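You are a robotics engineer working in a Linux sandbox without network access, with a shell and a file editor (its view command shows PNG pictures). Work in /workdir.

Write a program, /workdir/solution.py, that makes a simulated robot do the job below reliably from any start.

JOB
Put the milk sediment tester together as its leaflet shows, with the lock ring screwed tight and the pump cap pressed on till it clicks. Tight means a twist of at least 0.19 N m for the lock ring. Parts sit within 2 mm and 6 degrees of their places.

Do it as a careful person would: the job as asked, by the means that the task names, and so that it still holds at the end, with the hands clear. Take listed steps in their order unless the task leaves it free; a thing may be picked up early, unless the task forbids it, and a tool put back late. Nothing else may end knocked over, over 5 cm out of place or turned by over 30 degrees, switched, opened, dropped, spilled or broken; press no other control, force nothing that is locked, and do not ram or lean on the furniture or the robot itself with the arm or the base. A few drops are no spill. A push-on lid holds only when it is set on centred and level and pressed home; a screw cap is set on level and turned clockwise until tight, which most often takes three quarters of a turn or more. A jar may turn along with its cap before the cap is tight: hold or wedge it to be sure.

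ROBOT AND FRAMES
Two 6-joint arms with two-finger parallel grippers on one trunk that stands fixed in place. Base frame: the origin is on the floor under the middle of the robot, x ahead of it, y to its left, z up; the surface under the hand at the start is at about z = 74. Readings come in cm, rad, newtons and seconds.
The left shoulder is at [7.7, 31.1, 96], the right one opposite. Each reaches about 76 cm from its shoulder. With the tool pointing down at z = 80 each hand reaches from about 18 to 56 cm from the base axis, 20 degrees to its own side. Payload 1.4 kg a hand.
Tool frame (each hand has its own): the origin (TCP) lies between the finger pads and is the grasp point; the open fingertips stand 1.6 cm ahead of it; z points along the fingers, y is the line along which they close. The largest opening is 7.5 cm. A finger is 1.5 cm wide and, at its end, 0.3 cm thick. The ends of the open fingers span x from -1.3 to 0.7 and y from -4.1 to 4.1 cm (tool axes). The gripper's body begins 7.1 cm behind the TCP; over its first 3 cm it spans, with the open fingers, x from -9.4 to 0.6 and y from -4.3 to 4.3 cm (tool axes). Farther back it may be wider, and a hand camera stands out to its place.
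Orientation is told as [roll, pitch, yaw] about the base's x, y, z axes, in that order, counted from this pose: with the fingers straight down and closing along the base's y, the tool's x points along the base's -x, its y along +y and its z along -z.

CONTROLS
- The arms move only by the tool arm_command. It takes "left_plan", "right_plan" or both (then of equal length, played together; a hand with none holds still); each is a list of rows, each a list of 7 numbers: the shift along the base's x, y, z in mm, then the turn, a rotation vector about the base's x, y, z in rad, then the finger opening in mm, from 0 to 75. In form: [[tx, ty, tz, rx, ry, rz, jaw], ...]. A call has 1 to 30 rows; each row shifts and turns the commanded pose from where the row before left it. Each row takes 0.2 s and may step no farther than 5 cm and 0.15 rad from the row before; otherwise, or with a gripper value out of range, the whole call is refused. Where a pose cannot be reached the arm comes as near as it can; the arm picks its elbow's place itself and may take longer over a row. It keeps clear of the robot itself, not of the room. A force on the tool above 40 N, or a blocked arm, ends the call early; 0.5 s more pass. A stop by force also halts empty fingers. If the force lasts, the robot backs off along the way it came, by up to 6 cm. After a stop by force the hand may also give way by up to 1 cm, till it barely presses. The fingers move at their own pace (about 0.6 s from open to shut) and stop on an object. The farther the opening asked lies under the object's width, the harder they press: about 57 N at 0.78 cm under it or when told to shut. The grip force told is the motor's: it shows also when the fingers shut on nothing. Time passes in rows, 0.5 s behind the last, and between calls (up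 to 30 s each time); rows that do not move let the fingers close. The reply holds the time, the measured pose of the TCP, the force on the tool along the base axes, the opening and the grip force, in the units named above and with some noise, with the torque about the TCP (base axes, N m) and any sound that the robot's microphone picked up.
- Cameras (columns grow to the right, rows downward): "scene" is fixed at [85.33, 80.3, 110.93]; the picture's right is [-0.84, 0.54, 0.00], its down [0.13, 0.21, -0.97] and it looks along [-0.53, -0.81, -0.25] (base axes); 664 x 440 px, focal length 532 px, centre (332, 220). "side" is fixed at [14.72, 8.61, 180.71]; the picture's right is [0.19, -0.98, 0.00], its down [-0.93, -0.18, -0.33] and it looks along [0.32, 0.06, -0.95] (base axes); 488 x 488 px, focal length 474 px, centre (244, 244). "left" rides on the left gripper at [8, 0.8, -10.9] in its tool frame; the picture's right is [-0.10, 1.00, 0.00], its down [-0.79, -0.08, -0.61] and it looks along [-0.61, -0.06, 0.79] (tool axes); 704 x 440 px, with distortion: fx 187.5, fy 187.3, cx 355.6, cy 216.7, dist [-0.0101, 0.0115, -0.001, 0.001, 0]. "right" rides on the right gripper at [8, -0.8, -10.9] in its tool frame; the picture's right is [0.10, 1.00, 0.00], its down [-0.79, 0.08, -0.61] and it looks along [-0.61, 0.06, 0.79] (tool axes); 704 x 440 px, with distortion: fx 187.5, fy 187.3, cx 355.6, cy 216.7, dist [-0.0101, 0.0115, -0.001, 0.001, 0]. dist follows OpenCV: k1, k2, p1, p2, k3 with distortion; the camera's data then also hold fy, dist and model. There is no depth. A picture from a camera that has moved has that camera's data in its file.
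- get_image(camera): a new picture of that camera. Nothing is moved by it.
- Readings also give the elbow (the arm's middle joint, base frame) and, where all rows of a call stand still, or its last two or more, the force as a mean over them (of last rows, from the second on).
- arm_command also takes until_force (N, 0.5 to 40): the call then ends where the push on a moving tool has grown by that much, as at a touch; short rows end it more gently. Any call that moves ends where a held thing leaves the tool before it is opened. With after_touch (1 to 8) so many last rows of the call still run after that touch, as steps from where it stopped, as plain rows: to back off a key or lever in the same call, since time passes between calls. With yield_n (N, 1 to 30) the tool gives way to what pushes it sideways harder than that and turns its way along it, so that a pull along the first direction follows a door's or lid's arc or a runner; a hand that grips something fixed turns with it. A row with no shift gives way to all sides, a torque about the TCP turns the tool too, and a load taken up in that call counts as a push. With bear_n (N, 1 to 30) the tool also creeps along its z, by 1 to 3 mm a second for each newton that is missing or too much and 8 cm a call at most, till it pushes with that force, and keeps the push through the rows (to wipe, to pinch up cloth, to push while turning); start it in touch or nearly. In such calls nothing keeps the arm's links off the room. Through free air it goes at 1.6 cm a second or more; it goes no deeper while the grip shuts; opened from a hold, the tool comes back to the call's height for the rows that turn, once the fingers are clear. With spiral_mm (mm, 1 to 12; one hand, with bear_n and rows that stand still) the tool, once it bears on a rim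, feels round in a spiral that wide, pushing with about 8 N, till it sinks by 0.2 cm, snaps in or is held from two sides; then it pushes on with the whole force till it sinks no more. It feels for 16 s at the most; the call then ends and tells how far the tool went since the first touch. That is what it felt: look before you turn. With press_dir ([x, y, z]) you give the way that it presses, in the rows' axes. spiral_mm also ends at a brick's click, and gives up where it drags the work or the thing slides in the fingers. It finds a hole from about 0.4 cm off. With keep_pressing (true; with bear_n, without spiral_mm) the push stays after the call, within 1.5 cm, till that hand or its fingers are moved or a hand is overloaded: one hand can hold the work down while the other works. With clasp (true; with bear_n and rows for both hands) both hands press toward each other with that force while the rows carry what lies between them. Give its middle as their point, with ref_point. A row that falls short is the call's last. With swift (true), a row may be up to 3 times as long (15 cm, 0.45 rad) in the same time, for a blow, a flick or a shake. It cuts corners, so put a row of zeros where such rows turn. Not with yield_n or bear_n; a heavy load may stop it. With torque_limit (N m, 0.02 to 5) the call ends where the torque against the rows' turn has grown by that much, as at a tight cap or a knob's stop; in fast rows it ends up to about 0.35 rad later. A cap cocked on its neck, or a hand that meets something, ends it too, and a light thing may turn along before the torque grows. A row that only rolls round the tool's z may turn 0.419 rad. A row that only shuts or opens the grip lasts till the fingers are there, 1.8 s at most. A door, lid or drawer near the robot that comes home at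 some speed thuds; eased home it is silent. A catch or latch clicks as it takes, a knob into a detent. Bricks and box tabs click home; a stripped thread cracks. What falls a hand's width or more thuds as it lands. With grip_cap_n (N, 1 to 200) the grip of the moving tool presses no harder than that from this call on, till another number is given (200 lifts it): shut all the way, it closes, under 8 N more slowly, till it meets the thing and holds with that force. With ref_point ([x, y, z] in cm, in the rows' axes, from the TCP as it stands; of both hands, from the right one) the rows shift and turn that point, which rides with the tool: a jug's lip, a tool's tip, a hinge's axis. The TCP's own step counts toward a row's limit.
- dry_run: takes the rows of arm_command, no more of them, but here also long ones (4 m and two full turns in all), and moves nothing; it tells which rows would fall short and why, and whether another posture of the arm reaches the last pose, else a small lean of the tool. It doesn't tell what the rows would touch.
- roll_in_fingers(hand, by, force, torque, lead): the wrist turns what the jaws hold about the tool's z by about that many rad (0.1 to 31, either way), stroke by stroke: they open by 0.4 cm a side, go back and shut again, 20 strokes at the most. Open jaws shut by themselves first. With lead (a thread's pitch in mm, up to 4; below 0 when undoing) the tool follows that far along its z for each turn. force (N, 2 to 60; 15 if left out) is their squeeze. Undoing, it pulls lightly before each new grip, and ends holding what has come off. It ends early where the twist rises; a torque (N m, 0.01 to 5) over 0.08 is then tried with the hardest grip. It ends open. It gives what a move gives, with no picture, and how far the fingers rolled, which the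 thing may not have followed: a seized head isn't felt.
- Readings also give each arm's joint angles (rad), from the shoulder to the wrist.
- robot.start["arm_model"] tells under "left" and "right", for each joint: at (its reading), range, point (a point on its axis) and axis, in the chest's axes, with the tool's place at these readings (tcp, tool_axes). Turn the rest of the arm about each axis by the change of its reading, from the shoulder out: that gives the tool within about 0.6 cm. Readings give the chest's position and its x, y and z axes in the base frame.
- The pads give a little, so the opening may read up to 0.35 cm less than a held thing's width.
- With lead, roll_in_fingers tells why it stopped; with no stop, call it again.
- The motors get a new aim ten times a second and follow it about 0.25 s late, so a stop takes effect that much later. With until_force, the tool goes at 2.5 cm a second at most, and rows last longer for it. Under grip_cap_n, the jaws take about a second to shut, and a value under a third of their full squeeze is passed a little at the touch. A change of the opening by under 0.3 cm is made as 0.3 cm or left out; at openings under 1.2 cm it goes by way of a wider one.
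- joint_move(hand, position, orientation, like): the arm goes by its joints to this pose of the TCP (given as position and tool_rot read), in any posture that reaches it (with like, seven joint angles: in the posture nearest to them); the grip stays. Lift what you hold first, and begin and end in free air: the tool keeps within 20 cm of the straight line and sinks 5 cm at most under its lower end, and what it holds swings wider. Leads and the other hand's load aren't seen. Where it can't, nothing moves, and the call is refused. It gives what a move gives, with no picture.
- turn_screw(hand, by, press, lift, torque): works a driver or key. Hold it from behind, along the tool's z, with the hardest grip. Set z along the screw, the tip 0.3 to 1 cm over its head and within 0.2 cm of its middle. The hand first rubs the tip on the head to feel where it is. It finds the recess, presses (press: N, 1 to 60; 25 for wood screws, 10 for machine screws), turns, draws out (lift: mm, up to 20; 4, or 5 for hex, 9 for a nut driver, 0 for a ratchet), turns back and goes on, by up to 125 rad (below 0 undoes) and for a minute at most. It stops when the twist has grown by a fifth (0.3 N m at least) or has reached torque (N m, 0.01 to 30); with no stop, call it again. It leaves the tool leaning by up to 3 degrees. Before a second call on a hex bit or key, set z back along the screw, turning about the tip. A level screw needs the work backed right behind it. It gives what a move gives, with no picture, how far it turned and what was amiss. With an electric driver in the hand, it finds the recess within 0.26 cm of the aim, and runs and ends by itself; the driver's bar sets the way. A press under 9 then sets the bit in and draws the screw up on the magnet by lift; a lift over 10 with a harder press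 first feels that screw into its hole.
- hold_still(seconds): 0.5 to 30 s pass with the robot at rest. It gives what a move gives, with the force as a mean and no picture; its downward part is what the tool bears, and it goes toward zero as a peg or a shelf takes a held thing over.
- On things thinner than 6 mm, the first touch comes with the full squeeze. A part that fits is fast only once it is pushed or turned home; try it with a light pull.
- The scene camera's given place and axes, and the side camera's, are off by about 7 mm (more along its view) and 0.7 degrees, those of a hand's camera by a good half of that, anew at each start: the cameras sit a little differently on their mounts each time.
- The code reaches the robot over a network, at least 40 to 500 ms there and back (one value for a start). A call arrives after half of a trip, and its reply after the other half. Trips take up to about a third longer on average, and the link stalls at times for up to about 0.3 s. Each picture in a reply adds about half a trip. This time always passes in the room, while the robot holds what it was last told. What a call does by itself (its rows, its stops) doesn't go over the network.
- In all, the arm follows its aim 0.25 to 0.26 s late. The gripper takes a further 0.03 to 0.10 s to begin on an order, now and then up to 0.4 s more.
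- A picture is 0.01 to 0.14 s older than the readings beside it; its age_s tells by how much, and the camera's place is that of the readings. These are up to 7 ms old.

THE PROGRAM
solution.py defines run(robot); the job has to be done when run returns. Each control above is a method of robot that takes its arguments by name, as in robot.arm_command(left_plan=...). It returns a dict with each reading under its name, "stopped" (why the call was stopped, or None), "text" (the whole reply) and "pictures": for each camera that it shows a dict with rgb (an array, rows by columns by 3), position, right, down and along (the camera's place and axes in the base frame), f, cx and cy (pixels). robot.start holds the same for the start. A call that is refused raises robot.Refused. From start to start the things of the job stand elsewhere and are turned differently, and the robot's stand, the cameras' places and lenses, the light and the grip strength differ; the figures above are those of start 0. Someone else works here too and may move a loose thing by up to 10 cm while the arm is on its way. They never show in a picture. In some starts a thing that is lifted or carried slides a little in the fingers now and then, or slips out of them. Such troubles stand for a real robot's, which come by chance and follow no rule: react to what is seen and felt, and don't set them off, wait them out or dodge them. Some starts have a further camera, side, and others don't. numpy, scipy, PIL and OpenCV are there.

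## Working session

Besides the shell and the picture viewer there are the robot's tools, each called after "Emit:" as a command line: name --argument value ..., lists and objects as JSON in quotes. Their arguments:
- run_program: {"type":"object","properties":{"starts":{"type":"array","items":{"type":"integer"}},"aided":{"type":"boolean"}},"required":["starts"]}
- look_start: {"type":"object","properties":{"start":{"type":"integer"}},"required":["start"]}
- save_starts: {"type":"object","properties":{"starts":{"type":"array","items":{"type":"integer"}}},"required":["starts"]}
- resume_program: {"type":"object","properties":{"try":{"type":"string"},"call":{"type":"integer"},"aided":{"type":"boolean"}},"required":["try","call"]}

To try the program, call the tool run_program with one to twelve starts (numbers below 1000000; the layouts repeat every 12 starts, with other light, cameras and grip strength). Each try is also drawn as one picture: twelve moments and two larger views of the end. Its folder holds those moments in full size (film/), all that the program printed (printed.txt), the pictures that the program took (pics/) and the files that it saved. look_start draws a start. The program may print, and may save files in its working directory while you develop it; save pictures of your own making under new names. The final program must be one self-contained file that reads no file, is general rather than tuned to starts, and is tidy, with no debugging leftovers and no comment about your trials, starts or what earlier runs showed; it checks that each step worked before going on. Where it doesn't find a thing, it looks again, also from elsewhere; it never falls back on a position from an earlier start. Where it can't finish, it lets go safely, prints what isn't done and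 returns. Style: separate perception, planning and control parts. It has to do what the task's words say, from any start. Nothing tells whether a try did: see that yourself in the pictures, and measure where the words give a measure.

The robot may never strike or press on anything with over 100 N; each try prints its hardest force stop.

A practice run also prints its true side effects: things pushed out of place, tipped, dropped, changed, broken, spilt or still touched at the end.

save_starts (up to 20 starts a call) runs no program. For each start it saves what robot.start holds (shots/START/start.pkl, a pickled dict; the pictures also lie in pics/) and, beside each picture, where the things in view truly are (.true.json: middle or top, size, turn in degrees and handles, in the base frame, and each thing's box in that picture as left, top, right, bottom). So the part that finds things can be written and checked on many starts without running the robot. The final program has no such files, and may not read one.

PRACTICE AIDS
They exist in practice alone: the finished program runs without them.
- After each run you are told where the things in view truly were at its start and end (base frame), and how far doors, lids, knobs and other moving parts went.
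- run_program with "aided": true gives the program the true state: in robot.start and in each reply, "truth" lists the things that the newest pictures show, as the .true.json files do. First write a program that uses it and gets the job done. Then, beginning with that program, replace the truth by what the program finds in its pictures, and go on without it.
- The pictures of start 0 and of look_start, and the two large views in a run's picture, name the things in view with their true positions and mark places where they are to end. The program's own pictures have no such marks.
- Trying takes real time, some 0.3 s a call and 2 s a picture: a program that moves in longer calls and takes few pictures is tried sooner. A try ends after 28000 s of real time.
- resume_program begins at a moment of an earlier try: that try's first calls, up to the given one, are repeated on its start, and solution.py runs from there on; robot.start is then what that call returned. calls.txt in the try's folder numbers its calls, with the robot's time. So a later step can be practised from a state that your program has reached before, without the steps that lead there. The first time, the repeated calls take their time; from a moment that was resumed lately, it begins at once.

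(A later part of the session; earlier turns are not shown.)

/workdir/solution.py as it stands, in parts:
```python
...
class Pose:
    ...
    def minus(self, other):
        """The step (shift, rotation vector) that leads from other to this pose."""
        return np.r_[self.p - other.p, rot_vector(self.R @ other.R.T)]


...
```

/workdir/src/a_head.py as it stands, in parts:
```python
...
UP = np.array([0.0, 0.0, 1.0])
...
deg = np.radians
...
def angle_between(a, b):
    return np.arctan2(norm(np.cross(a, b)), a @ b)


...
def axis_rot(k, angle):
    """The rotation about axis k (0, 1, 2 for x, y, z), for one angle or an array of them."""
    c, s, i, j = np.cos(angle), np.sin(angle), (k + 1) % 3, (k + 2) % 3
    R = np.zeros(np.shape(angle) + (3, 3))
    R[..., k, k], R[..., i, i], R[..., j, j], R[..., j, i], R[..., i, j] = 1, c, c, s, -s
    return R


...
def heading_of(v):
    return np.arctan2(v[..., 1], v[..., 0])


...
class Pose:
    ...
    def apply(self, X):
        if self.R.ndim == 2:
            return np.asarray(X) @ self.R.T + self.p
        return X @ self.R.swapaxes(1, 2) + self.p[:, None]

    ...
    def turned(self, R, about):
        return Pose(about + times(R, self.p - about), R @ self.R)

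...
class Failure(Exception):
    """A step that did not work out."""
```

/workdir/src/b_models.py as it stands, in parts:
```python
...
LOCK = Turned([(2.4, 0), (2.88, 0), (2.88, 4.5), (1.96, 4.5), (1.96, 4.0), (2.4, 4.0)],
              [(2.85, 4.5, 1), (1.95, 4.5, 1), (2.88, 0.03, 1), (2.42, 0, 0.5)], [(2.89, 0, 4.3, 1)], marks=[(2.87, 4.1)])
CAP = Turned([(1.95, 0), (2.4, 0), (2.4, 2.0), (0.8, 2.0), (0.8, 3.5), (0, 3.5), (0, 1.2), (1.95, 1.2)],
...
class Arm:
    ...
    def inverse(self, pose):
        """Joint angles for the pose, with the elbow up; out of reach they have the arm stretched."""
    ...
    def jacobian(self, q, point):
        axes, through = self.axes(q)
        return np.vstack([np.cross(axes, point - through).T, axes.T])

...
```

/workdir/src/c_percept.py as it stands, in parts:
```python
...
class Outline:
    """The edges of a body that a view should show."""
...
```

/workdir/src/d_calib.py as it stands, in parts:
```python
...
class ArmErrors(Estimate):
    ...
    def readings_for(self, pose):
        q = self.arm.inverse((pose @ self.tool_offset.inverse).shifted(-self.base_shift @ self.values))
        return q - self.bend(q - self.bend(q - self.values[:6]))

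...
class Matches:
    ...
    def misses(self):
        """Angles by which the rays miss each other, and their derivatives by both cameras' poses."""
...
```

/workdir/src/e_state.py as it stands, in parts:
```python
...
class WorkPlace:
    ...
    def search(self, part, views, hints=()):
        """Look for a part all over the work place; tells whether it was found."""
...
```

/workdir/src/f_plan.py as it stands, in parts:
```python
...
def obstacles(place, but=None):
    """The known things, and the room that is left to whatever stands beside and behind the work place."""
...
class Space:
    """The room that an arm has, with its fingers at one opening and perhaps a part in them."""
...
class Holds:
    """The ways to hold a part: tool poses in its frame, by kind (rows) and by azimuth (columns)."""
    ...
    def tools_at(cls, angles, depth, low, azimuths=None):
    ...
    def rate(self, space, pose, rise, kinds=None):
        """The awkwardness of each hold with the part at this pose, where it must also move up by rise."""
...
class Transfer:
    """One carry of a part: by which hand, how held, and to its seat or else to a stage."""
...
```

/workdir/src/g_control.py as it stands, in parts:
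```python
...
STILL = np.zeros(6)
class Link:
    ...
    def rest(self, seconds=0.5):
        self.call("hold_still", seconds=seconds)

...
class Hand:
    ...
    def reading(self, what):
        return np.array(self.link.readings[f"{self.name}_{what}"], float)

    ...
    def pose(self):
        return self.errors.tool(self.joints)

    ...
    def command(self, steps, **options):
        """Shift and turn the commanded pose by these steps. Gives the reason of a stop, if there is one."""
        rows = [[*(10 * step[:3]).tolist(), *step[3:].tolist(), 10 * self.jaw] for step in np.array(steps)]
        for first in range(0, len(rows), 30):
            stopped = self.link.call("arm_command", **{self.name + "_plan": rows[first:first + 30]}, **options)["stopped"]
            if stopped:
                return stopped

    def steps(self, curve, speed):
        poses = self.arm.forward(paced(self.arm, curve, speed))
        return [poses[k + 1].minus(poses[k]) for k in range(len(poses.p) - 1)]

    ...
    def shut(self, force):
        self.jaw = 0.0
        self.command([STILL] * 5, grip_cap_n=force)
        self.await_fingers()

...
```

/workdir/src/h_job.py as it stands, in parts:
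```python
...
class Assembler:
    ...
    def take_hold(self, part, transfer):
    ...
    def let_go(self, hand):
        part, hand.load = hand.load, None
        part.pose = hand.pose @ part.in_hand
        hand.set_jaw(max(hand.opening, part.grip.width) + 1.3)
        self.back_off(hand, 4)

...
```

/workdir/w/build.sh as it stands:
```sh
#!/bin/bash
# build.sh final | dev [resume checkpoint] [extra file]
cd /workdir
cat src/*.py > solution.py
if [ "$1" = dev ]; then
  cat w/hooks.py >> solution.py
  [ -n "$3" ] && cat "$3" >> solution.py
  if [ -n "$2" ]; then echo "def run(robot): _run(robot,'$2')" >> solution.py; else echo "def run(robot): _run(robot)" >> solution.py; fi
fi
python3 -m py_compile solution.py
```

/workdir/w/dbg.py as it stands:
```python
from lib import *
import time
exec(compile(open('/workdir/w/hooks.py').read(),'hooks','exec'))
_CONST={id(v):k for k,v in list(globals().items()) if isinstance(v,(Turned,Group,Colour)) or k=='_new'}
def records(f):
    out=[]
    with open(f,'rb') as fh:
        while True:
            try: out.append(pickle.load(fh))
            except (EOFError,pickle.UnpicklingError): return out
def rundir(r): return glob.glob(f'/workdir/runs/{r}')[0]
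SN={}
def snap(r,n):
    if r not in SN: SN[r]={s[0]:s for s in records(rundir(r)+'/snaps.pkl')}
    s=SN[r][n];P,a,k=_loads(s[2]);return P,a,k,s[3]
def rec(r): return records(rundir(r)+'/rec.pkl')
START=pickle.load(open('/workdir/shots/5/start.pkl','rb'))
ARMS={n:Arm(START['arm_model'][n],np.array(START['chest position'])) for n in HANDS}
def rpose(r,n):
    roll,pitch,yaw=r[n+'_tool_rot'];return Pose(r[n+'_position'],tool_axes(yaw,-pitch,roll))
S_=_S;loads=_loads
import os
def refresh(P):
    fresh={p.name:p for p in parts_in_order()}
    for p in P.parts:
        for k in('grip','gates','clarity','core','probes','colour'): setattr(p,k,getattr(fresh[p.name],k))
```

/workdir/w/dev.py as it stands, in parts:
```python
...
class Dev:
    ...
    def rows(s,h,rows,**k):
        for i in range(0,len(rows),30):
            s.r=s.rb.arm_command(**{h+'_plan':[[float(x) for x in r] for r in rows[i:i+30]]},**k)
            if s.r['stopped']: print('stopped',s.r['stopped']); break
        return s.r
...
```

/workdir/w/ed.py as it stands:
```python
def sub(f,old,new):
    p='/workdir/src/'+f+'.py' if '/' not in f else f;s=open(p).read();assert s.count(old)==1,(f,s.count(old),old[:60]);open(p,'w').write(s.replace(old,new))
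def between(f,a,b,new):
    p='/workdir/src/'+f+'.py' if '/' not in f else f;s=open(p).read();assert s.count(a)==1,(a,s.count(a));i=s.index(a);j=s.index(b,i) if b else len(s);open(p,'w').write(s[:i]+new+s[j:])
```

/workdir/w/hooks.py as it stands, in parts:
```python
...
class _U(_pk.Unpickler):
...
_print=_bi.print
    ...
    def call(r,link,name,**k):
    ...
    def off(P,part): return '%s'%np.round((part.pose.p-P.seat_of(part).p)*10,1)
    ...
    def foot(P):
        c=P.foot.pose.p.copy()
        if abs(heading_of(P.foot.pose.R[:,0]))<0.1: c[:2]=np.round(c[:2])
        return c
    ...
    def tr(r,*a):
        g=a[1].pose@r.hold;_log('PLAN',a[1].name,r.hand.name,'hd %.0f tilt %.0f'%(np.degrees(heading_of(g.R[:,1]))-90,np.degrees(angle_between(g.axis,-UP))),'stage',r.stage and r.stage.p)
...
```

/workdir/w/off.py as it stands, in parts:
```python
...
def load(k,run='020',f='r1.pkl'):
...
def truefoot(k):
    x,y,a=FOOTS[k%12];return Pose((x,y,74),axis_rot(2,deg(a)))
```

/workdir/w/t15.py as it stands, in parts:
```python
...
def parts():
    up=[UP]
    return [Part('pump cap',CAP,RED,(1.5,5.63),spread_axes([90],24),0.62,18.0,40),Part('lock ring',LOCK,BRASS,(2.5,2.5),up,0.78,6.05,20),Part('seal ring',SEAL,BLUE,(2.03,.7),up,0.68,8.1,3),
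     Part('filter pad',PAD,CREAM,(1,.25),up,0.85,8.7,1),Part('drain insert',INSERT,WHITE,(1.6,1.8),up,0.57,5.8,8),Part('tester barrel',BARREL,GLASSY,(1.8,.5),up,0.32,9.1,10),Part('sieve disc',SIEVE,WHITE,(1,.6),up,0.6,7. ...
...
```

```bash
cd /workdir/w; export OMP_NUM_THREADS=1 OPENBLAS_NUM_THREADS=1; cat off.py t15.py; ls *.pkl 2>/dev/null | head -20; cat > t29.py <<'E'
from dbg import *
res={}
for n in (26,29,32,35,37):
    P,a,k,T=snap('028_start5',n);name=SN['028_start5'][n][1];part,views=a[:2]
    getattr(P,name)(*a,**k)
    for z in np.arange(3.85,4.3,.05):
        LOCK.marks=[(2.87,z)]
        for v in views:
            o=Outline(v,part,P.things);o.search(1);k=o.label==20
            res.setdefault(round(z,2),[]).extend(o.trust[k]*(np.abs(o.misses()[k])<.5))
    LOCK.marks=[]
print({k:round(np.mean(v),2) for k,v in res.items()})
E
python3 t29.py
```

```text
from lib import *
import time
class FakeRobot:
    class Refused(Exception): pass
    def __init__(s,start): s.start=start
def load(k,run='020',f='r1.pkl'):
    start,V,T=pickle.load(open(f'/workdir/runs/{run}_start{k}/{f}','rb'))
    link=Link(FakeRobot(start));H={n:Hand(link,n) for n in HANDS};H['left'].other,H['right'].other=H['right'],H['left']
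    views=[]
    for n in HANDS:
        h=H[n];views.append(HandView(start['pictures'][n],h.errors,h.joints,Gripper(h.opening),[Body(Gripper(7.5),h.other.pose)]))
    for n,h in H.items(): h.follow_motors(h.arm.inverse(Pose((29,33*h.side,99),tool_axes(0,deg(12)))))
    for n,pic,rd in V:
        link.readings=rd;h=H[n];views.append(HandView(pic,h.errors,h.joints,Gripper(h.opening),[Body(Gripper(7.5),h.other.pose)]))
    T.update({t['name']:t for t in start.get('truth',[])})
    return H,views,T,start
SH={'drain insert':INSERT,'sieve disc':SIEVE,'seal ring':SEAL,'filter pad':PAD,'tester barrel':BARREL,'lock ring':LOCK,'pump cap':CAP}
def truebody(t):
    sh=SH[t['name']];c=np.array(t['centre'],float);tilt=deg(t.get('tilt',0) or 0)
    if t['name']=='pump cap' and tilt>0.5: ax=-level(deg(t['yaw']))
    elif tilt>deg(15): return None
    else: ax=UP
    return Body(sh,Pose(c-ax*sh.height/2,rot_between(UP,ax)))
def calibrated(k,run='020',f='r1.pkl'):
    import os
    fn=f'/workdir/w/cache/{run}_{k}.pkl'
    if os.path.exists(fn): return pickle.load(open(fn,'rb'))
    H,views,T,start=load(k,run,f);views=views[2:]
    M=[Matches(a,b,0.25) for a,b in itertools.combinations(views,2)];M=[m for m in M if len(m)>=12]
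    E_=[h.errors for h in H.values()]
    for it in range(8): solve_step([*views,*E_],[*M,*views])
    for v in views: v.features=None
    r=(E_,views,T,M,start);pickle.dump(r,open(fn,'wb'));return r
FOOTS={0:(51.5,-1.6,-45),1:(52,-10,0),2:(52,-5,0),3:(57,-5,0),4:(52,-10,0),5:(52,-10,0),6:(47,-15,0),7:(52,-10,0),8:(57,-5,0),9:(52,0,0),10:(52,0,0),11:(52,-10,0)}
def truefoot(k):
    x,y,a=FOOTS[k%12];return Pose((x,y,74),axis_rot(2,deg(a)))
from off import *
def parts():
    up=[UP]
    return [Part('pump cap',CAP,RED,(1.5,5.63),spread_axes([90],24),0.62,18.0,40),Part('lock ring',LOCK,BRASS,(2.5,2.5),up,0.78,6.05,20),Part('seal ring',SEAL,BLUE,(2.03,.7),up,0.68,8.1,3),
     Part('filter pad',PAD,CREAM,(1,.25),up,0.85,8.7,1),Part('drain insert',INSERT,WHITE,(1.6,1.8),up,0.57,5.8,8),Part('tester barrel',BARREL,GLASSY,(1.8,.5),up,0.32,9.1,10),Part('sieve disc',SIEVE,WHITE,(1,.6),up,0.6,7.7,5)]
for k in map(int,sys.argv[1:]):
    E_,views,T,M,start=calibrated(k);t=time.time()
    foot,tray=find_foot(views);scene=[foot,tray];s0=agreement(views,foot)[0]
    for b in scene: b.believe([5,5,0.02],[0.001,0.001,0.1],Pose((*b.pose.p[:2],BENCH),axis_rot(2,heading_of(b.pose.R[:,0]))))
    fit(views,scene,[*views,*E_,*scene],(3,2,2,1.5),factors=[*M,*views])
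    print(k,'foot',foot.pose.p,np.degrees(heading_of(foot.pose.R[:,0])).round(1),'%.2f'%s0,foot.pose.local(tray.pose.p),'%.1fs'%(time.time()-t));o=[]
    lf=find_leaflet(np.vstack([m.points() for m in M]),foot);print('   leaflet',foot.pose.local(lf.pose.apply([-4,0,1])),lf.shape.half*2,np.degrees(rot_vector(foot.pose.R.T@lf.pose.R)));scene.append(lf)
    for p in parts():
        t=time.time();m,p.pose=find_part(p,views,(foot.pose@Pose((-2,0,0)),(20,38)),scene,tray.pose.apply([(x,0,2.2) for x in (2,-2,0,3.5,-3.5)]) if p.shape is SIEVE else ())
        if p.pose is None: o.append(p.name[:4]+' NONE');continue
        scene.append(p);o.append('%s %.2f %s t%.0f/%d %.1fs'%(p.name[:4],m,np.round((p.middle-T[p.name]['centre'])*10).astype(int),np.degrees(angle_between(UP,p.pose.axis)),T[p.name]['tilt'],time.time()-t))
    print('  ',' | '.join(o))
    o=[Outline(v,b,[]) for v in views for b in scene];ims=[overlay(views[j],o,1.05) for j in (4,10)];mont(ims,2,f'cache/l{k}.png')
{np.float64(3.85): np.float64(0.12), np.float64(3.9): np.float64(0.03), np.float64(3.95): np.float64(0.05), np.float64(4.0): np.float64(0.47), np.float64(4.05): np.float64(0.11), np.float64(4.1): np.float64(0.15), np.float64(4.15): np.float64(0.14), np.float64(4.2): np.float64(0.09), np.float64(4.25): np.float64(0.12)}
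```

```bash
cd /workdir/w; export OMP_NUM_THREADS=1 OPENBLAS_NUM_THREADS=1; sed -i 's/marks=\[(2.87, 4.1)\]/marks=[(2.87, 4.0)]/' ../src/b_models.py; cat > t30.py <<'E'
from dbg import *
R=rec(sys.argv[1]);h=sys.argv[2];a,b=int(sys.argv[3]),int(sys.argv[4]);arm=ARMS[h];p0=None
for n,name,k,r in R:
    if h+'_position' not in r or not a<=n<=b: continue
    p=rpose(r,h);p0=p0 or p;d=p.minus(p0);rows=np.array(k.get(h+'_plan',np.zeros((1,7))));s=rows[:,:6].sum(0)
    print(n,name[:4],'%.1f'%r['time'],len(rows),'cmd',s[:3].round(0),np.degrees(s[3:]).round(0),'at',(d[:3]*10).round(1),np.degrees(d[3:]).round(1),'F',r[h+'_wrist_force'],'T',r[h+'_ft_torque'],r[h+'_opening'],(r['stopped'] or '')[:60])
E
python3 t30.py 028_start5 left 802 812; python3 t30.py 028_start5 left 713 728;  grep -h "bear_n" *.py ../runs/0*/solution.py | grep -v '^#' | sort | uniq -c | sort -rn | head -8 | cut -c1-220
```

```text
803 arm_ 1187.5 5 cmd [0. 0. 0.] [0. 0. 0.] at [0. 0. 0.] [0. 0. 0.] F [-1.7, 1.0, -0.4] T [0.01, 0.02, 0.02] 4.67 
804 hold 1188.7 1 cmd [0. 0. 0.] [0. 0. 0.] at [0. 0. 0.] [0. 0. 0.] F [-1.3, 0.9, 0.2] T [0.02, -0.02, 0.04] 4.67 
805 arm_ 1191.8 12 cmd [-18.  16. -50.] [ 6.  7. -0.] at [-1.  -0.5 -2.7] [ 0.3  0.2 -0.2] F [-0.6, 0.0, 5.5] T [0.03, 0.07, -0.05] 4.67 
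806 arm_ 1193.9 7 cmd [ -9.   8. -19.] [ 2.  3. -0.] at [-1.  -0.2 -4. ] [ 0.4  0.3 -0.2] F [-0.8, -0.5, 8.1] T [0.04, 0.03, 0.02] 4.67 
807 arm_ 1196.0 7 cmd [ -9.   8. -18.] [ 2.  3. -0.] at [-1.5  0.1 -5.2] [ 0.6  0.6 -0.3] F [-1.1, 0.7, 7.9] T [-0.02, -0.03, -0.02] 4.67 
808 arm_ 1198.7 7 cmd [-10.   9. -17.] [ 2.  3. -0.] at [ 0.1 -1.8  0.8] [-0.1 -0.2 -0.2] F [0.4, -0.1, -0.2] T [-0.02, -0.1, 0.04] 4.67 stopped in row 7 (left hand): the arm was blocked; the comma
809 arm_ 1200.1 3 cmd [0. 0. 0.] [0. 0. 0.] at [-1.2 -0.5 -2.2] [ 0.2  0.2 -0.4] F [-0.4, 0.6, 0.5] T [-0.03, -0.01, 0.03] 6.05 
810 hold 1201.3 1 cmd [0. 0. 0.] [0. 0. 0.] at [-1.3 -0.5 -2.3] [ 0.2  0.2 -0.4] F [0.7, -0.6, 1.6] T [-0.04, -0.06, -0.03] 6.05 
811 arm_ 1203.4 7 cmd [-15.  13.  34.] [0. 0. 0.] at [-16.1  12.8  24.8] [ 0.9  1.  -0.3] F [1.0, -1.2, -0.5] T [0.0, 0.02, 0.01] 6.05 
812 arm_ 1205.8 8 cmd [-46.  40.  68.] [0. 0. 0.] at [-61.5  53.1  94.2] [ 0.9  1.  -0.3] F [2.0, -1.9, 0.2] T [-0.03, 0.0, -0.03] 6.05 
713 arm_ 1038.0 3 cmd [-1. -2. -0.] [1. 0. 1.] at [0. 0. 0.] [0. 0. 0.] F [-0.7, 2.8, 0.5] T [-0.04, 0.0, -0.02] 7.5 
714 arm_ 1040.6 5 cmd [0. 0. 0.] [0. 0. 0.] at [ 0.2  0.5 -0.4] [-0.   0.1  0.3] F [0.6, -0.1, 1.5] T [0.01, 0.06, -0.06] 5.73 
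715 hold 1041.8 1 cmd [0. 0. 0.] [0. 0. 0.] at [ 0.2  0.5 -0.4] [-0.   0.1  0.3] F [0.3, -1.5, -0.5] T [0.0, 0.09, -0.03] 5.73 
716 arm_ 1048.2 22 cmd [ 9. 12. -2.] [   5.   -4. -100.] at [10.2 11.2 -2.5] [  5.2  -3.3 -98.5] F [-3.0, 1.2, -0.7] T [-0.06, 0.01, 0.3] 5.59 
717 arm_ 1049.7 3 cmd [0. 0. 0.] [0. 0. 0.] at [10.5 11.  -2.4] [  5.6  -3.6 -98.7] F [-0.3, 0.7, 0.3] T [0.03, 0.04, 0.08] 7.5 
718 hold 1050.8 1 cmd [0. 0. 0.] [0. 0. 0.] at [10.5 11.  -2.5] [  5.6  -3.6 -98.7] F [-2.0, 0.6, 0.9] T [0.04, 0.03, 0.07] 7.5 
719 arm_ 1055.7 21 cmd [-9. -9.  2.] [-6.  5. 99.] at [ 0.4  3.  -0.6] [-0.7 -0.5 -1.3] F [-2.0, 2.6, 1.0] T [-0.01, 0.0, -0.02] 7.5 
720 hold 1056.9 1 cmd [0. 0. 0.] [0. 0. 0.] at [ 0.4  2.9 -0.5] [-0.7 -0.5 -1.3] F [-1.5, 2.8, 0.8] T [-0.03, 0.04, -0.09] 7.5 
722 arm_ 1058.7 3 cmd [-0. -2. -0.] [1. 1. 1.] at [0.  0.4 0.5] [-0.2 -0.   0.1] F [-2.4, 4.7, 0.1] T [0.0, -0.03, 0.02] 7.5 
723 arm_ 1060.0 3 cmd [-0.  0. -1.] [0. 0. 0.] at [0.  0.2 0.4] [-0.3 -0.1  0.1] F [-1.0, 1.9, 0.4] T [0.0, 0.01, -0.02] 7.5 
724 arm_ 1062.7 5 cmd [0. 0. 0.] [0. 0. 0.] at [ 0.   0.1 -1.2] [-0.1 -0.1  0.3] F [-2.5, 2.4, -1.2] T [-0.2, -0.2, -0.31] 5.75 
725 hold 1063.9 1 cmd [0. 0. 0.] [0. 0. 0.] at [ 0.   0.1 -1.2] [-0.1 -0.1  0.4] F [-1.0, 3.7, -1.1] T [-0.28, -0.2, -0.34] 5.75 
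726 arm_ 1066.3 22 cmd [ 9. 11. -2.] [   5.   -4. -100.] at [ 0.2  3.6 -0.3] [  0.   -1.9 -12.9] F [-0.7, 3.0, 0.5] T [-0.03, -0.06, -0.2] 5.63 stopped in row 6 (left hand): the torque grew by the amount 
727 arm_ 1067.7 3 cmd [0. 0. 0.] [0. 0. 0.] at [ 0.   3.3 -0.2] [  0.   -1.9 -12.8] F [-0.2, 0.2, -0.3] T [-0.02, 0.0, -0.05] 7.5 
728 hold 1068.9 1 cmd [0. 0. 0.] [0. 0. 0.] at [ 0.   3.2 -0.2] [  0.   -1.9 -12.8] F [-0.1, 2.1, 1.3] T [0.0, -0.01, -0.03] 7.5 
      1         r=d.rows(h,[[0,0,0,0,0,0,0]]*15,bear_n=b,press_dir=[0,0,-1],yield_n=3);show(b,r);print(r['text'][-300:])
```

```bash
cd /workdir; grep -l snap runs/*/printed.txt; for f in $(grep -l snap runs/*/printed.txt | head -4); do echo == $f; grep -B7 -A3 -m1 snap $f | cut -c1-230; done; grep -n "80[5-9]\|81[01]" runs/028_start5/calls.txt | tail -8
```

```text
runs/017_start5/printed.txt
runs/018_start5/printed.txt
== runs/017_start5/printed.txt
right_opening: 4.71
right_finger_force: 57.0
right_joint angles: [0.417, 0.344, 0.0, 2.367, -0.981, 1.581, 0.0]
right_elbow: [16.0, -25.61, 120.91]
right joints allow a turn about the tool's z of: [1.92, -1.92]
chest position: [-0.01, -0.02, 95.99]
chest axes: [[1.0, 0.0, 0.0001], [0.0, 1.0, 0.0], [-0.0001, 0.0, 1.0]]
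heard: snap
stops so far: 1
stopped in row 3 (right hand): the arm was blocked; the commanded pose is now the measured one
stopped stopped in row 9 (right hand): the force on the tool passed its limit at 40 N (the readings are from after the stop); the commanded pose is now the measured one
== runs/018_start5/printed.txt
[ 0.    0.01  0.    0.02 -0.    0.  ] [-0.31 -0.14 -1.   -0.01  0.03  0.  ]
4 [52.  -9.9 96.1] 2 [ 51.43 -10.06  92.94] [-1.1, -0.8, 1.4] [-1.01, -0.35, 4.01] [] None
7 [52.  -9.9 96.1] 2 [ 51.41 -10.08  92.79] [-1.0, -0.1, 8.0] [-0.83, 0.05, 7.72] [] None
8 [52.  -9.9 96.1] 2 [ 51.35 -10.03  92.74] [-1.2, -0.3, 6.3] [-0.9, -0.41, 8.23] [] None
9 [52.  -9.9 96. ] 1 [ 51.31 -10.11  92.61] [-0.8, 0.1, 8.7] [-0.75, 0.06, 8.7] ['heard: snap'] None
stopped stopped in row 3 (right hand): the arm was blocked; the commanded pose is now the measured one
10 [52.1 -9.9 96. ] 0 [ 51.4  -10.03  92.97] [-0.1, -0.6, 1.4] [-0.98, -0.15, 1.04] [] None
[ 0.    0.01  0.    0.02 -0.   -0.  ] [-0.31 -0.14 -1.   -0.01  0.03  0.  ]
604:604 811.5 s arm_command
805:805 1191.8 s arm_command
806:806 1193.9 s arm_command
807:807 1196.0 s arm_command
808:808 1198.7 s arm_command
809:809 1200.1 s arm_command
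810:810 1201.3 s hold_still
811:811 1203.4 s arm_command
```

```bash
cd /workdir; grep -il "crack" runs/*/printed.txt; grep -ho "torque_limit=[0-9.a-zA-Z_]*" runs/0*/solution.py | sort | uniq -c; grep -l "torque grew" runs/*/printed.txt; for f in $(grep -l "torque grew" runs/*/printed.txt | head -5); do echo == $f; grep -B2 -A3 "torque grew" $f | cut -c1-200 | tail -14; done
```

```text
      2 torque_limit=0.6
      8 torque_limit=self.TWIST
runs/013_start5/printed.txt
== runs/013_start5/printed.txt
90 hd 68.2 [ 52.  -10.   82.4] 54.0 [ 52.12 -10.93  84.18] [-1.97, 0.19, 0.44] -0.08 -0.08 7.2
-45 hd 24.2 [ 52.  -10.   82.3] 10.0 [ 50.98 -10.11  84.51] [-5.34, -3.05, 4.78] 0.07 0.08 5.59
stopped stopped in row 10 (right hand): the torque grew by the amount asked; the commanded pose is now the measured one
-45 hd -21.1 [ 52.  -10.   82.3] -30.0 [50.8  -9.23 84.64] [-0.46, -0.88, 0.22] 0.4 0.3 5.66
90 hd 68.3 [ 52.  -10.   82.3] -30.0 [ 51.58 -11.11  84.77] [-2.09, 0.2, 0.12] -0.09 -0.02 7.15
stopped stopped in row 3 (right hand): the torque grew by the amount asked; the commanded pose is now the measured one
-45 hd 64.5 [ 52.  -10.   82.3] -28.0 [ 51.68 -10.72  84.16] [-1.92, 0.7, 0.14] -0.39 -0.28 5.77
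stopped stopped in row 7 (right hand): the torque grew by the amount asked; the commanded pose is now the measured one
-45 hd 41.9 [ 52.  -10.   82.3] -30.0 [ 51.33 -10.38  84.19] [-0.46, -0.04, -0.01] -0.1 0.0 5.61
{'name': 'tester barrel', 'centre': [51.9, -9.9, 88.1], 'size': [4.5, 4.5, 10.0], 'yaw': -153.0, 'tilt': 0, 'foot_top_z': [83.1, 93.1]}
```

```bash
cd /workdir/w; cat > x_twist.py <<'E'
def _extra_hooks():
    def screw(self,ring):
        hand=self.hands[0];hand.jaw=7.5;hand.shut(30)
        c=hand.pose.apply(Holds.tools_at([deg(66)],0.9,2.7,[0.])[0][0].inverse.p);p0=hand.pose;last=p0
        def show(a):
            self.link.rest(1.0);T=hand.reading('ft_torque');F=hand.reading('wrist_force');r=self.link.call('get_image',camera='left');t=_S['truth']['lock ring']
            _print(a,'hand %.1f'%np.degrees(hand.pose.minus(p0)[5]),'ring',t['yaw'],t['foot_top_z'][0],'T',T,'F',F,'Taxis %.2f'%(T[2]+np.cross((hand.pose.p-c)/100,F)[2]),hand.opening,self.link.sounds)
        show(0)
        for a in (4,8,12,16,20,24,28,32,36,42,48,54,62,70):
            g=p0.turned(axis_rot(2,-deg(a)),c)
            st=hand.command([g.minus(last)/2]*2+[STILL]*2);last=g;show(a)
            if st or self.link.sounds: break
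        raise _Done
    Assembler.screw=screw
E
./build.sh dev /workdir/runs/028_start5/ck_lockF.pkl w/x_twist.py; ls ../runs/028_start5/*.pkl; grep -n "0_%s" hooks.py | head -2
```

```text
../runs/028_start5/ck_lock.pkl
../runs/028_start5/ck_lockF.pkl
../runs/028_start5/ck_pump.pkl
../runs/028_start5/ck_pumpF.pkl
../runs/028_start5/ck_tester.pkl
../runs/028_start5/rec.pkl
../runs/028_start5/snaps.pkl
90:        for h in A.hands: _PICS[_sig(h.first_shot[0]['rgb'])]=[v for v in pics.values() if v.endswith('0_%s.png'%h.name)][0]
100:            fn=_os.path.abspath('im/0_%s.png'%c);rgb=robot.start['pictures'][c]['rgb'];cv2.imwrite(fn,rgb[:,:,::-1]);_PICS[_sig(rgb)]=fn
```

Emit:
resume_program --try "028_start5" --call 723 --aided true

```text
start 5: the program ran to its end; ended at 1116 s after 46 calls; force stops 0; side effects: sed ring is still touched; picture: runs/029_start5/film.png
truly, at the start (base frame, cm): drain insert middle [61.4, -13.3, 75.1], turned 22.0 degrees; sieve disc middle [50.4, 4.3, 76.7], turned -92.0 degrees; seal ring middle [53.7, 13.7, 74.7], turned 133.0 degrees; filter pad middle [42.8, 4.2, 76.4], turned -89.0 degrees; tester barrel middle [54.9, -35.5, 79.0], turned -140.0 degrees; lock ring middle [39.8, -15.3, 76.2], turned 7.0 degrees; pump cap middle [44.7, -28.2, 76.4], turned 99.0 degrees; test sample middle [39.0, 41.0, 78.0], turned -90.0 degrees; test sample middle [39.0, 33.5, 78.0], turned -90.0 degrees; test sample middle [39.0, 48.5, 78.0], turned -90.0 degrees; test sample middle [46.5, 41.0, 78.0], turned -90.0 degrees; test sample middle [46.5, 33.5, 78.0], turned -90.0 degrees; test sample middle [46.5, 48.5, 78.0], turned -90.0 degrees; test sample middle [54.0, 33.5, 78.0], turned -90.0 degrees; test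 sample middle [54.0, 48.5, 78.0], turned -90.0 degrees; clamp knob middle [46.0, -52.5, 75.1], turned -90.0 degrees
truly, at the end (base frame, cm): drain insert middle [52.0, -10.0, 80.9], turned 60.0 degrees; seal ring middle [52.0, -10.1, 82.8], turned 105.0 degrees; tester barrel middle [52.0, -10.1, 88.1], turned -103.0 degrees; lock ring middle [52.0, -10.0, 82.3], turned 14.0 degrees; pump cap middle [44.7, -28.2, 76.4], turned 99.0 degrees; leaflet middle [78.3, -16.3, 87.3], turned -82.0 degrees; clamp knob middle [46.0, -52.5, 75.1], turned -90.0 degrees; rubber stopper middle [37.8, -60.5, 75.9], turned -90.0 degrees; rubber stopper middle [43.0, -60.5, 75.9], turned -90.0 degrees; rubber stopper middle [48.2, -60.5, 75.9], turned -90.0 degrees; rubber stopper middle [37.8, -66.5, 75.9], turned -90.0 degrees; rubber stopper middle [43.0, -66.5, 75.9], turned -90.0 degrees; test sample middle [54.0, 33.5, 78.0], turned -90.0 degrees; test sample middle [46.5, 33.5, 78.0], turned -90.0 degrees; rubber stopper middle [48.2, -66.5, 75.9], turned -90.0 degrees
0 hand 0.0 ring 16.0 80.1 T [ 0.02  0.01 -0.02] F [-0.9  1.9  0.1] Taxis -0.04 5.73 []
4 hand -3.0 ring 14.0 80.1 T [0.29 0.05 0.42] F [ 2.5 -5.2  0.8] Taxis 0.47 5.73 []
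8 hand -6.6 ring 14.0 80.1 T [-0.14 -0.1   0.12] F [ 0.1 -1.5  0.5] Taxis 0.13 5.68 []
12 hand -10.4 ring 14.0 80.1 T [ 0.   -0.05  0.27] F [-1.  -0.8  1.2] Taxis 0.28 5.59 []
16 hand -13.4 ring 13.0 80.1 T [0.3  0.02 0.9 ] F [ 1.2 -3.6  0.7] Taxis 0.93 5.61 []
20 hand -17.5 ring 14.0 80.1 T [ 0.47 -0.03  0.93] F [ 2.4 -5.7  0.4] Taxis 0.97 5.68 []
24 hand -21.7 ring 14.0 80.1 T [ 0.44 -0.07  0.82] F [ 2.2 -5.8  1.3] Taxis 0.86 5.75 []
28 hand -25.9 ring 14.0 80.1 T [ 0.34 -0.02  0.8 ] F [ 3.7 -6.   1. ] Taxis 0.83 5.75 []
32 hand -30.0 ring 14.0 80.1 T [ 0.37 -0.03  0.69] F [ 6.2 -7.2  0.4] Taxis 0.71 5.75 []
36 hand -35.3 ring 14.0 80.1 T [ 0.26 -0.06  0.18] F [ 6.  -6.6  0.7] Taxis 0.21 5.68 []
42 hand -41.2 ring 14.0 80.1 T [ 0.2  -0.11  0.24] F [ 5.1 -4.8  0. ] Taxis 0.26 5.59 []
48 hand -45.2 ring 14.0 80.1 T [ 0.3  -0.19  0.79] F [ 3.1 -5.4 -0.3] Taxis 0.80 5.63 []
54 hand -51.2 ring 14.0 80.1 T [ 0.24 -0.19  0.84] F [ 0.4 -4.   0.1] Taxis 0.85 5.73 []
62 hand -59.8 ring 14.0 80.1 T [ 0.22 -0.24  0.54] F [-0.4 -2.6  0.2] Taxis 0.55 5.75 []
70 hand -69.1 ring 14.0 80.1 T [ 0.13 -0.31  0.16] F [ 0.5 -2.8  0.2] Taxis 0.16 5.59 []
[653] END real 25s cpu 1s stack 6
```

```bash
cd /workdir/w; export OMP_NUM_THREADS=1 OPENBLAS_NUM_THREADS=1; cat >> ../src/f_plan.py <<'E'


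def plan_press(place, cap, hands):
    """The hold on the cap with which a push down asks least of the soft wrist."""
    holds, best = Holds(cap), (np.inf,)
    for hand in hands:
        costs = holds.rate(Space(hand, obstacles(place, but=cap), holds.opening), cap.pose, 3)
        for index in zip(*np.nonzero(np.isfinite(costs[:len(Holds.ANGLES)]))):
            q = hand.errors.readings_for(cap.pose @ holds.tools[index])
            levers = hand.arm.jacobian(q + hand.errors.values[:6], cap.pose.p)[2]
            cost = costs[index] + 0.5 * np.abs(levers[3:]).max()
            best = min(best, (cost, Transfer(hand, holds.opening, holds.tools[index], None)), key=lambda option: option[0])
    if not np.isfinite(best[0]):
        raise Failure("there is no way to take hold of it")
    return best[1]
E
cat > t31.py <<'E'
from dbg import *
import off
b=pickle.load(open('/workdir/runs/028_start5/ck_pumpF.pkl','rb'));A=loads(b[0]);P=A.place;f0=P.foot.pose
things=[t for t in P.things+[P.leaflet]];rel=[f0.inverse@t.pose for t in things]
for k in (0,1,2,3,6,9):
    for t,r in zip(things,rel): t.pose=off.truefoot(k)@r
    cap=P.parts[6];t=time.time();tr=plan_press(P,cap,A.hands);g=cap.pose@tr.hold;h=tr.hand;q=h.errors.readings_for(g);lv=h.arm.jacobian(q,cap.pose.p)[2]
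    print(k,h.name,'hd %.0f tilt %.0f'%(np.degrees(heading_of(g.R[:,1]))-90,np.degrees(angle_between(g.axis,-UP))),np.degrees(q).round(),lv.round(),'mm/N %.1f'%(0.1*(lv**2/h.arm.STIFFNESS).sum()),'%.1fs'%(time.time()-t))
E
python3 t31.py
```

```text
0 right hd 85 tilt 45 [ 24.  44.  59.  51.  53. -52.] [  0. -51. -33.  -8.  -7.   0.] mm/N 5.6 0.6s
1 right hd 40 tilt 25 [ 23.  39.  62.  55.  84. -15.] [  0. -48. -32.  -6.  -1.  -0.] mm/N 4.6 0.6s
2 right hd 80 tilt 40 [ 22.  43.  60.  54.  58. -51.] [  0. -50. -32.  -7.  -6.  -0.] mm/N 5.2 0.6s
3 right hd 80 tilt 59 [ 15.  47.  61.  37.  40. -48.] [  0. -54. -35.  -9.  -9.   0.] mm/N 6.8 0.5s
6 right hd 70 tilt 20 [ 18.  31.  73.  62.  76. -49.] [  0. -42. -28.  -3.  -1.  -0.] mm/N 3.3 0.6s
9 right hd -20 tilt 50 [ 43.  45.  60.  46. 134.  52.] [  0. -52. -34.  -8.   9.  -0.] mm/N 6.2 0.6s
```

```bash
cd /workdir/w; python3 - <<'E'
from ed import *
sub('f_plan','''        for index in zip(*np.nonzero(np.isfinite(costs[:len(Holds.ANGLES)]))):''','''        for index in zip(*np.nonzero(np.isfinite(costs[:len(Holds.ANGLES)]) & (Holds.ANGLES[:, None] > deg(28)))):''')
E
cat > x_press.py <<'E'
def _extra_hooks():
    def press(self,cap):
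        transfer = plan_press(self.place, cap, self.hands)
        self.take_hold(cap, transfer)
        hand,force = transfer.hand,0
        joints = hand.joints;p0=hand.pose
        give = -0.01 * hand.arm.jacobian(joints + hand.errors.values[:6], cap.pose.p)[2] / hand.arm.STIFFNESS
        _print(hand.name,np.degrees(joints),give)
        for more in (5, 2, 2, 2, 2, 2, 2, 2,2,2,2):
            stopped = hand.command(hand.steps(joints + np.outer([force, force + more], give), 0.8) + [STILL] * 3)
            force = 0 if stopped else force + more
            self.link.call('get_image',camera=hand.name);t=_S['truth']['pump cap'];d=hand.pose.minus(p0)
            _print(force,hand.reading('wrist_force'),hand.reading('ft_torque'),d[:3]*10,np.degrees(d[3:]),t['centre'],t['foot_top_z'],t['tilt'],self.link.sounds,hand.opening,stopped and stopped[:60])
            if stopped: break
        if force:
            hand.command(hand.steps(joints + np.outer([force, 0], give), 1.5) + [STILL] * 2)
        self.let_go(hand);_print(self.link.sounds)
    Assembler.press=press
E
./build.sh dev /workdir/runs/028_start5/ck_pumpF.pkl w/x_press.py
```

```text
(no output)
```

Emit:
resume_program --try "028_start5" --call 787 --aided true

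```text
start 5: the program ran to its end; ended at 1220 s after 42 calls; force stops 0; side effects: none; picture: runs/030_start5/film.png
truly, at the start (base frame, cm): drain insert middle [61.4, -13.3, 75.1], turned 22.0 degrees; sieve disc middle [50.4, 4.3, 76.7], turned -92.0 degrees; seal ring middle [53.7, 13.7, 74.7], turned 133.0 degrees; filter pad middle [42.8, 4.2, 76.4], turned -89.0 degrees; tester barrel middle [54.9, -35.5, 79.0], turned -140.0 degrees; lock ring middle [39.8, -15.3, 76.2], turned 7.0 degrees; pump cap middle [44.7, -28.2, 76.4], turned 99.0 degrees; test sample middle [39.0, 41.0, 78.0], turned -90.0 degrees; test sample middle [39.0, 33.5, 78.0], turned -90.0 degrees; test sample middle [39.0, 48.5, 78.0], turned -90.0 degrees; test sample middle [46.5, 41.0, 78.0], turned -90.0 degrees; test sample middle [46.5, 33.5, 78.0], turned -90.0 degrees; test sample middle [46.5, 48.5, 78.0], turned -90.0 degrees; test sample middle [54.0, 33.5, 78.0], turned -90.0 degrees; test sample middle [54.0, 48.5, 78.0], turned -90.0 degrees; clamp knob middle [46.0, -52.5, 75.1], turned -90.0 degrees
truly, at the end (base frame, cm): filter pad middle [52.0, -10.1, 82.9], turned -100.0 degrees; tester barrel middle [52.0, -10.1, 88.1], turned -104.0 degrees; lock ring middle [52.0, -10.0, 82.3], turned 14.0 degrees; pump cap middle [52.0, -10.1, 96.0], turned -140.0 degrees; test sample middle [39.0, 33.5, 78.0], turned -90.0 degrees; test sample middle [39.0, 41.0, 78.0], turned -90.0 degrees; test sample middle [46.5, 33.5, 78.0], turned -90.0 degrees; test sample middle [39.0, 48.5, 78.0], turned -90.0 degrees; test sample middle [46.5, 41.0, 78.0], turned -90.0 degrees; test sample middle [46.5, 48.5, 78.0], turned -90.0 degrees; leaflet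 middle [78.3, -16.3, 87.3], turned -82.0 degrees; test sample middle [54.0, 33.5, 78.0], turned -90.0 degrees; test sample middle [54.0, 48.5, 78.0], turned -90.0 degrees; test sample middle [61.5, 41.0, 78.0], turned -90.0 degrees; test sample middle [61.5, 48.5, 78.0], turned -90.0 degrees
.    0.01  0.    0.01 -0.01  0.  ]
5 [-0.7 -1.9  3.5] [-0.01 -0.08 -0.01] [-0.99  0.45 -1.17] [0.13 0.39 0.04] [52.0, -10.1, 96.1] [92.1, 100.2] 0 [] 4.67 None
7 [0.7 0.4 6. ] [-0.02 -0.03  0.01] [-1.12  0.4  -1.66] [0.33 0.54 0.11] [52.0, -10.1, 96.1] [92.1, 100.2] 0 [] 4.67 None
9 [-1.  -0.6  7.8] [ 0.03 -0.06  0.01] [-1.18  0.4  -2.26] [0.28 0.64 0.15] [52.0, -10.1, 96.1] [92.0, 100.2] 0 [] 4.67 None
11 [-0.7 -0.6  9.1] [ 0.01 -0.1  -0.02] [-1.53  0.29 -2.75] [0.26 0.78 0.09] [52.0, -10.1, 96.1] [92.0, 100.2] 0 [] 4.67 None
13 [-1.6 -0.5 10.4] [-0.06 -0.1   0.01] [-1.89  0.53 -4.34] [0.36 0.86 0.16] [52.0, -10.1, 96.0] [92.0, 100.1] 0 ['heard: snap'] 4.67 None
15 [-0.7 -1.1 12.5] [-0.02 -0.17 -0.01] [-2.26  0.27 -4.84] [0.24 1.01 0.25] [52.0, -10.1, 96.0] [92.0, 100.1] 0 ['heard: snap'] 4.67 None
17 [-1.8 -0.9 14.3] [-0.09 -0.18  0.04] [-2.95  0.14 -5.12] [0.23 1.2  0.18] [52.0, -10.1, 96.0] [92.0, 100.1] 0 ['heard: snap'] 4.67 None
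19 [-0.9 -1.8 16.3] [-0.05 -0.19  0.03] [-3.24  0.01 -5.78] [0.21 1.28 0.11] [52.0, -10.1, 96.0] [92.0, 100.1] 0 ['heard: snap'] 4.67 None
21 [-0.4  0.4 18.6] [-0.05 -0.13 -0.01] [-3.24 -0.05 -6.33] [0.15 1.32 0.22] [52.0, -10.1, 96.0] [92.0, 100.1] 0 ['heard: snap'] 4.67 None
23 [ 0.9  0.6 20.2] [-0.08 -0.16 -0.02] [-4.58 -0.72 -8.3 ] [-0.03  1.68  0.22] [52.0, -10.1, 96.0] [91.9, 100.1] 0 ['heard: snap'] 4.67 None
25 [-0.5 -0.7 21.5] [-0.05 -0.19  0.03] [-4.88 -0.84 -8.7 ] [-0.04  1.76  0.16] [52.0, -10.1, 96.0] [91.9, 100.1] 0 ['heard: snap'] 4.67 None
['heard: snap']
Traceback (most recent call last):
  File "solution.py", line 2165, in _run
    try: A.run()
         ~~~~~^^
  File "solution.py", line 2052, in run
    self.park(hand)
    ~~~~~~~~~^^^^^^
  File "solution.py", line 1763, in park
    self.take_station(hand, self.PARKED)
    ~~~~~~~~~~~~~~~~~^^^^^^^^^^^^^^^^^^^
  File "solution.py", line 1760, in take_station
    self.travel(hand, Pose((x, hand.side * y, z), tool_axes(deg(hand.side * heading), deg(tilt), deg(hand.side * lean))))
    ~~~~~~~~~~~^^^^^^^^^^^^^^^^^^^^^^^^^^^^^^^^^^^^^^^^^^^^^^^^^^^^^^^^^^^^^^^^^^^^^^^^^^^^^^^^^^^^^^^^^^^^^^^^^^^^^^^^^^
  File "solution.py", line 1751, in travel
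    for joints in plan_route(self.space(hand), hand.joints, goal):
                  ~~~~~~~~~~^^^^^^^^^^^^^^^^^^^^^^^^^^^^^^^^^^^^^
  File "solution.py", line 1318, in plan_route
    raise Failure("there is no clear way for the arm")
<run_path>.Failure: there is no clear way for the arm
[829] END real 26s cpu 3s stack 7
```

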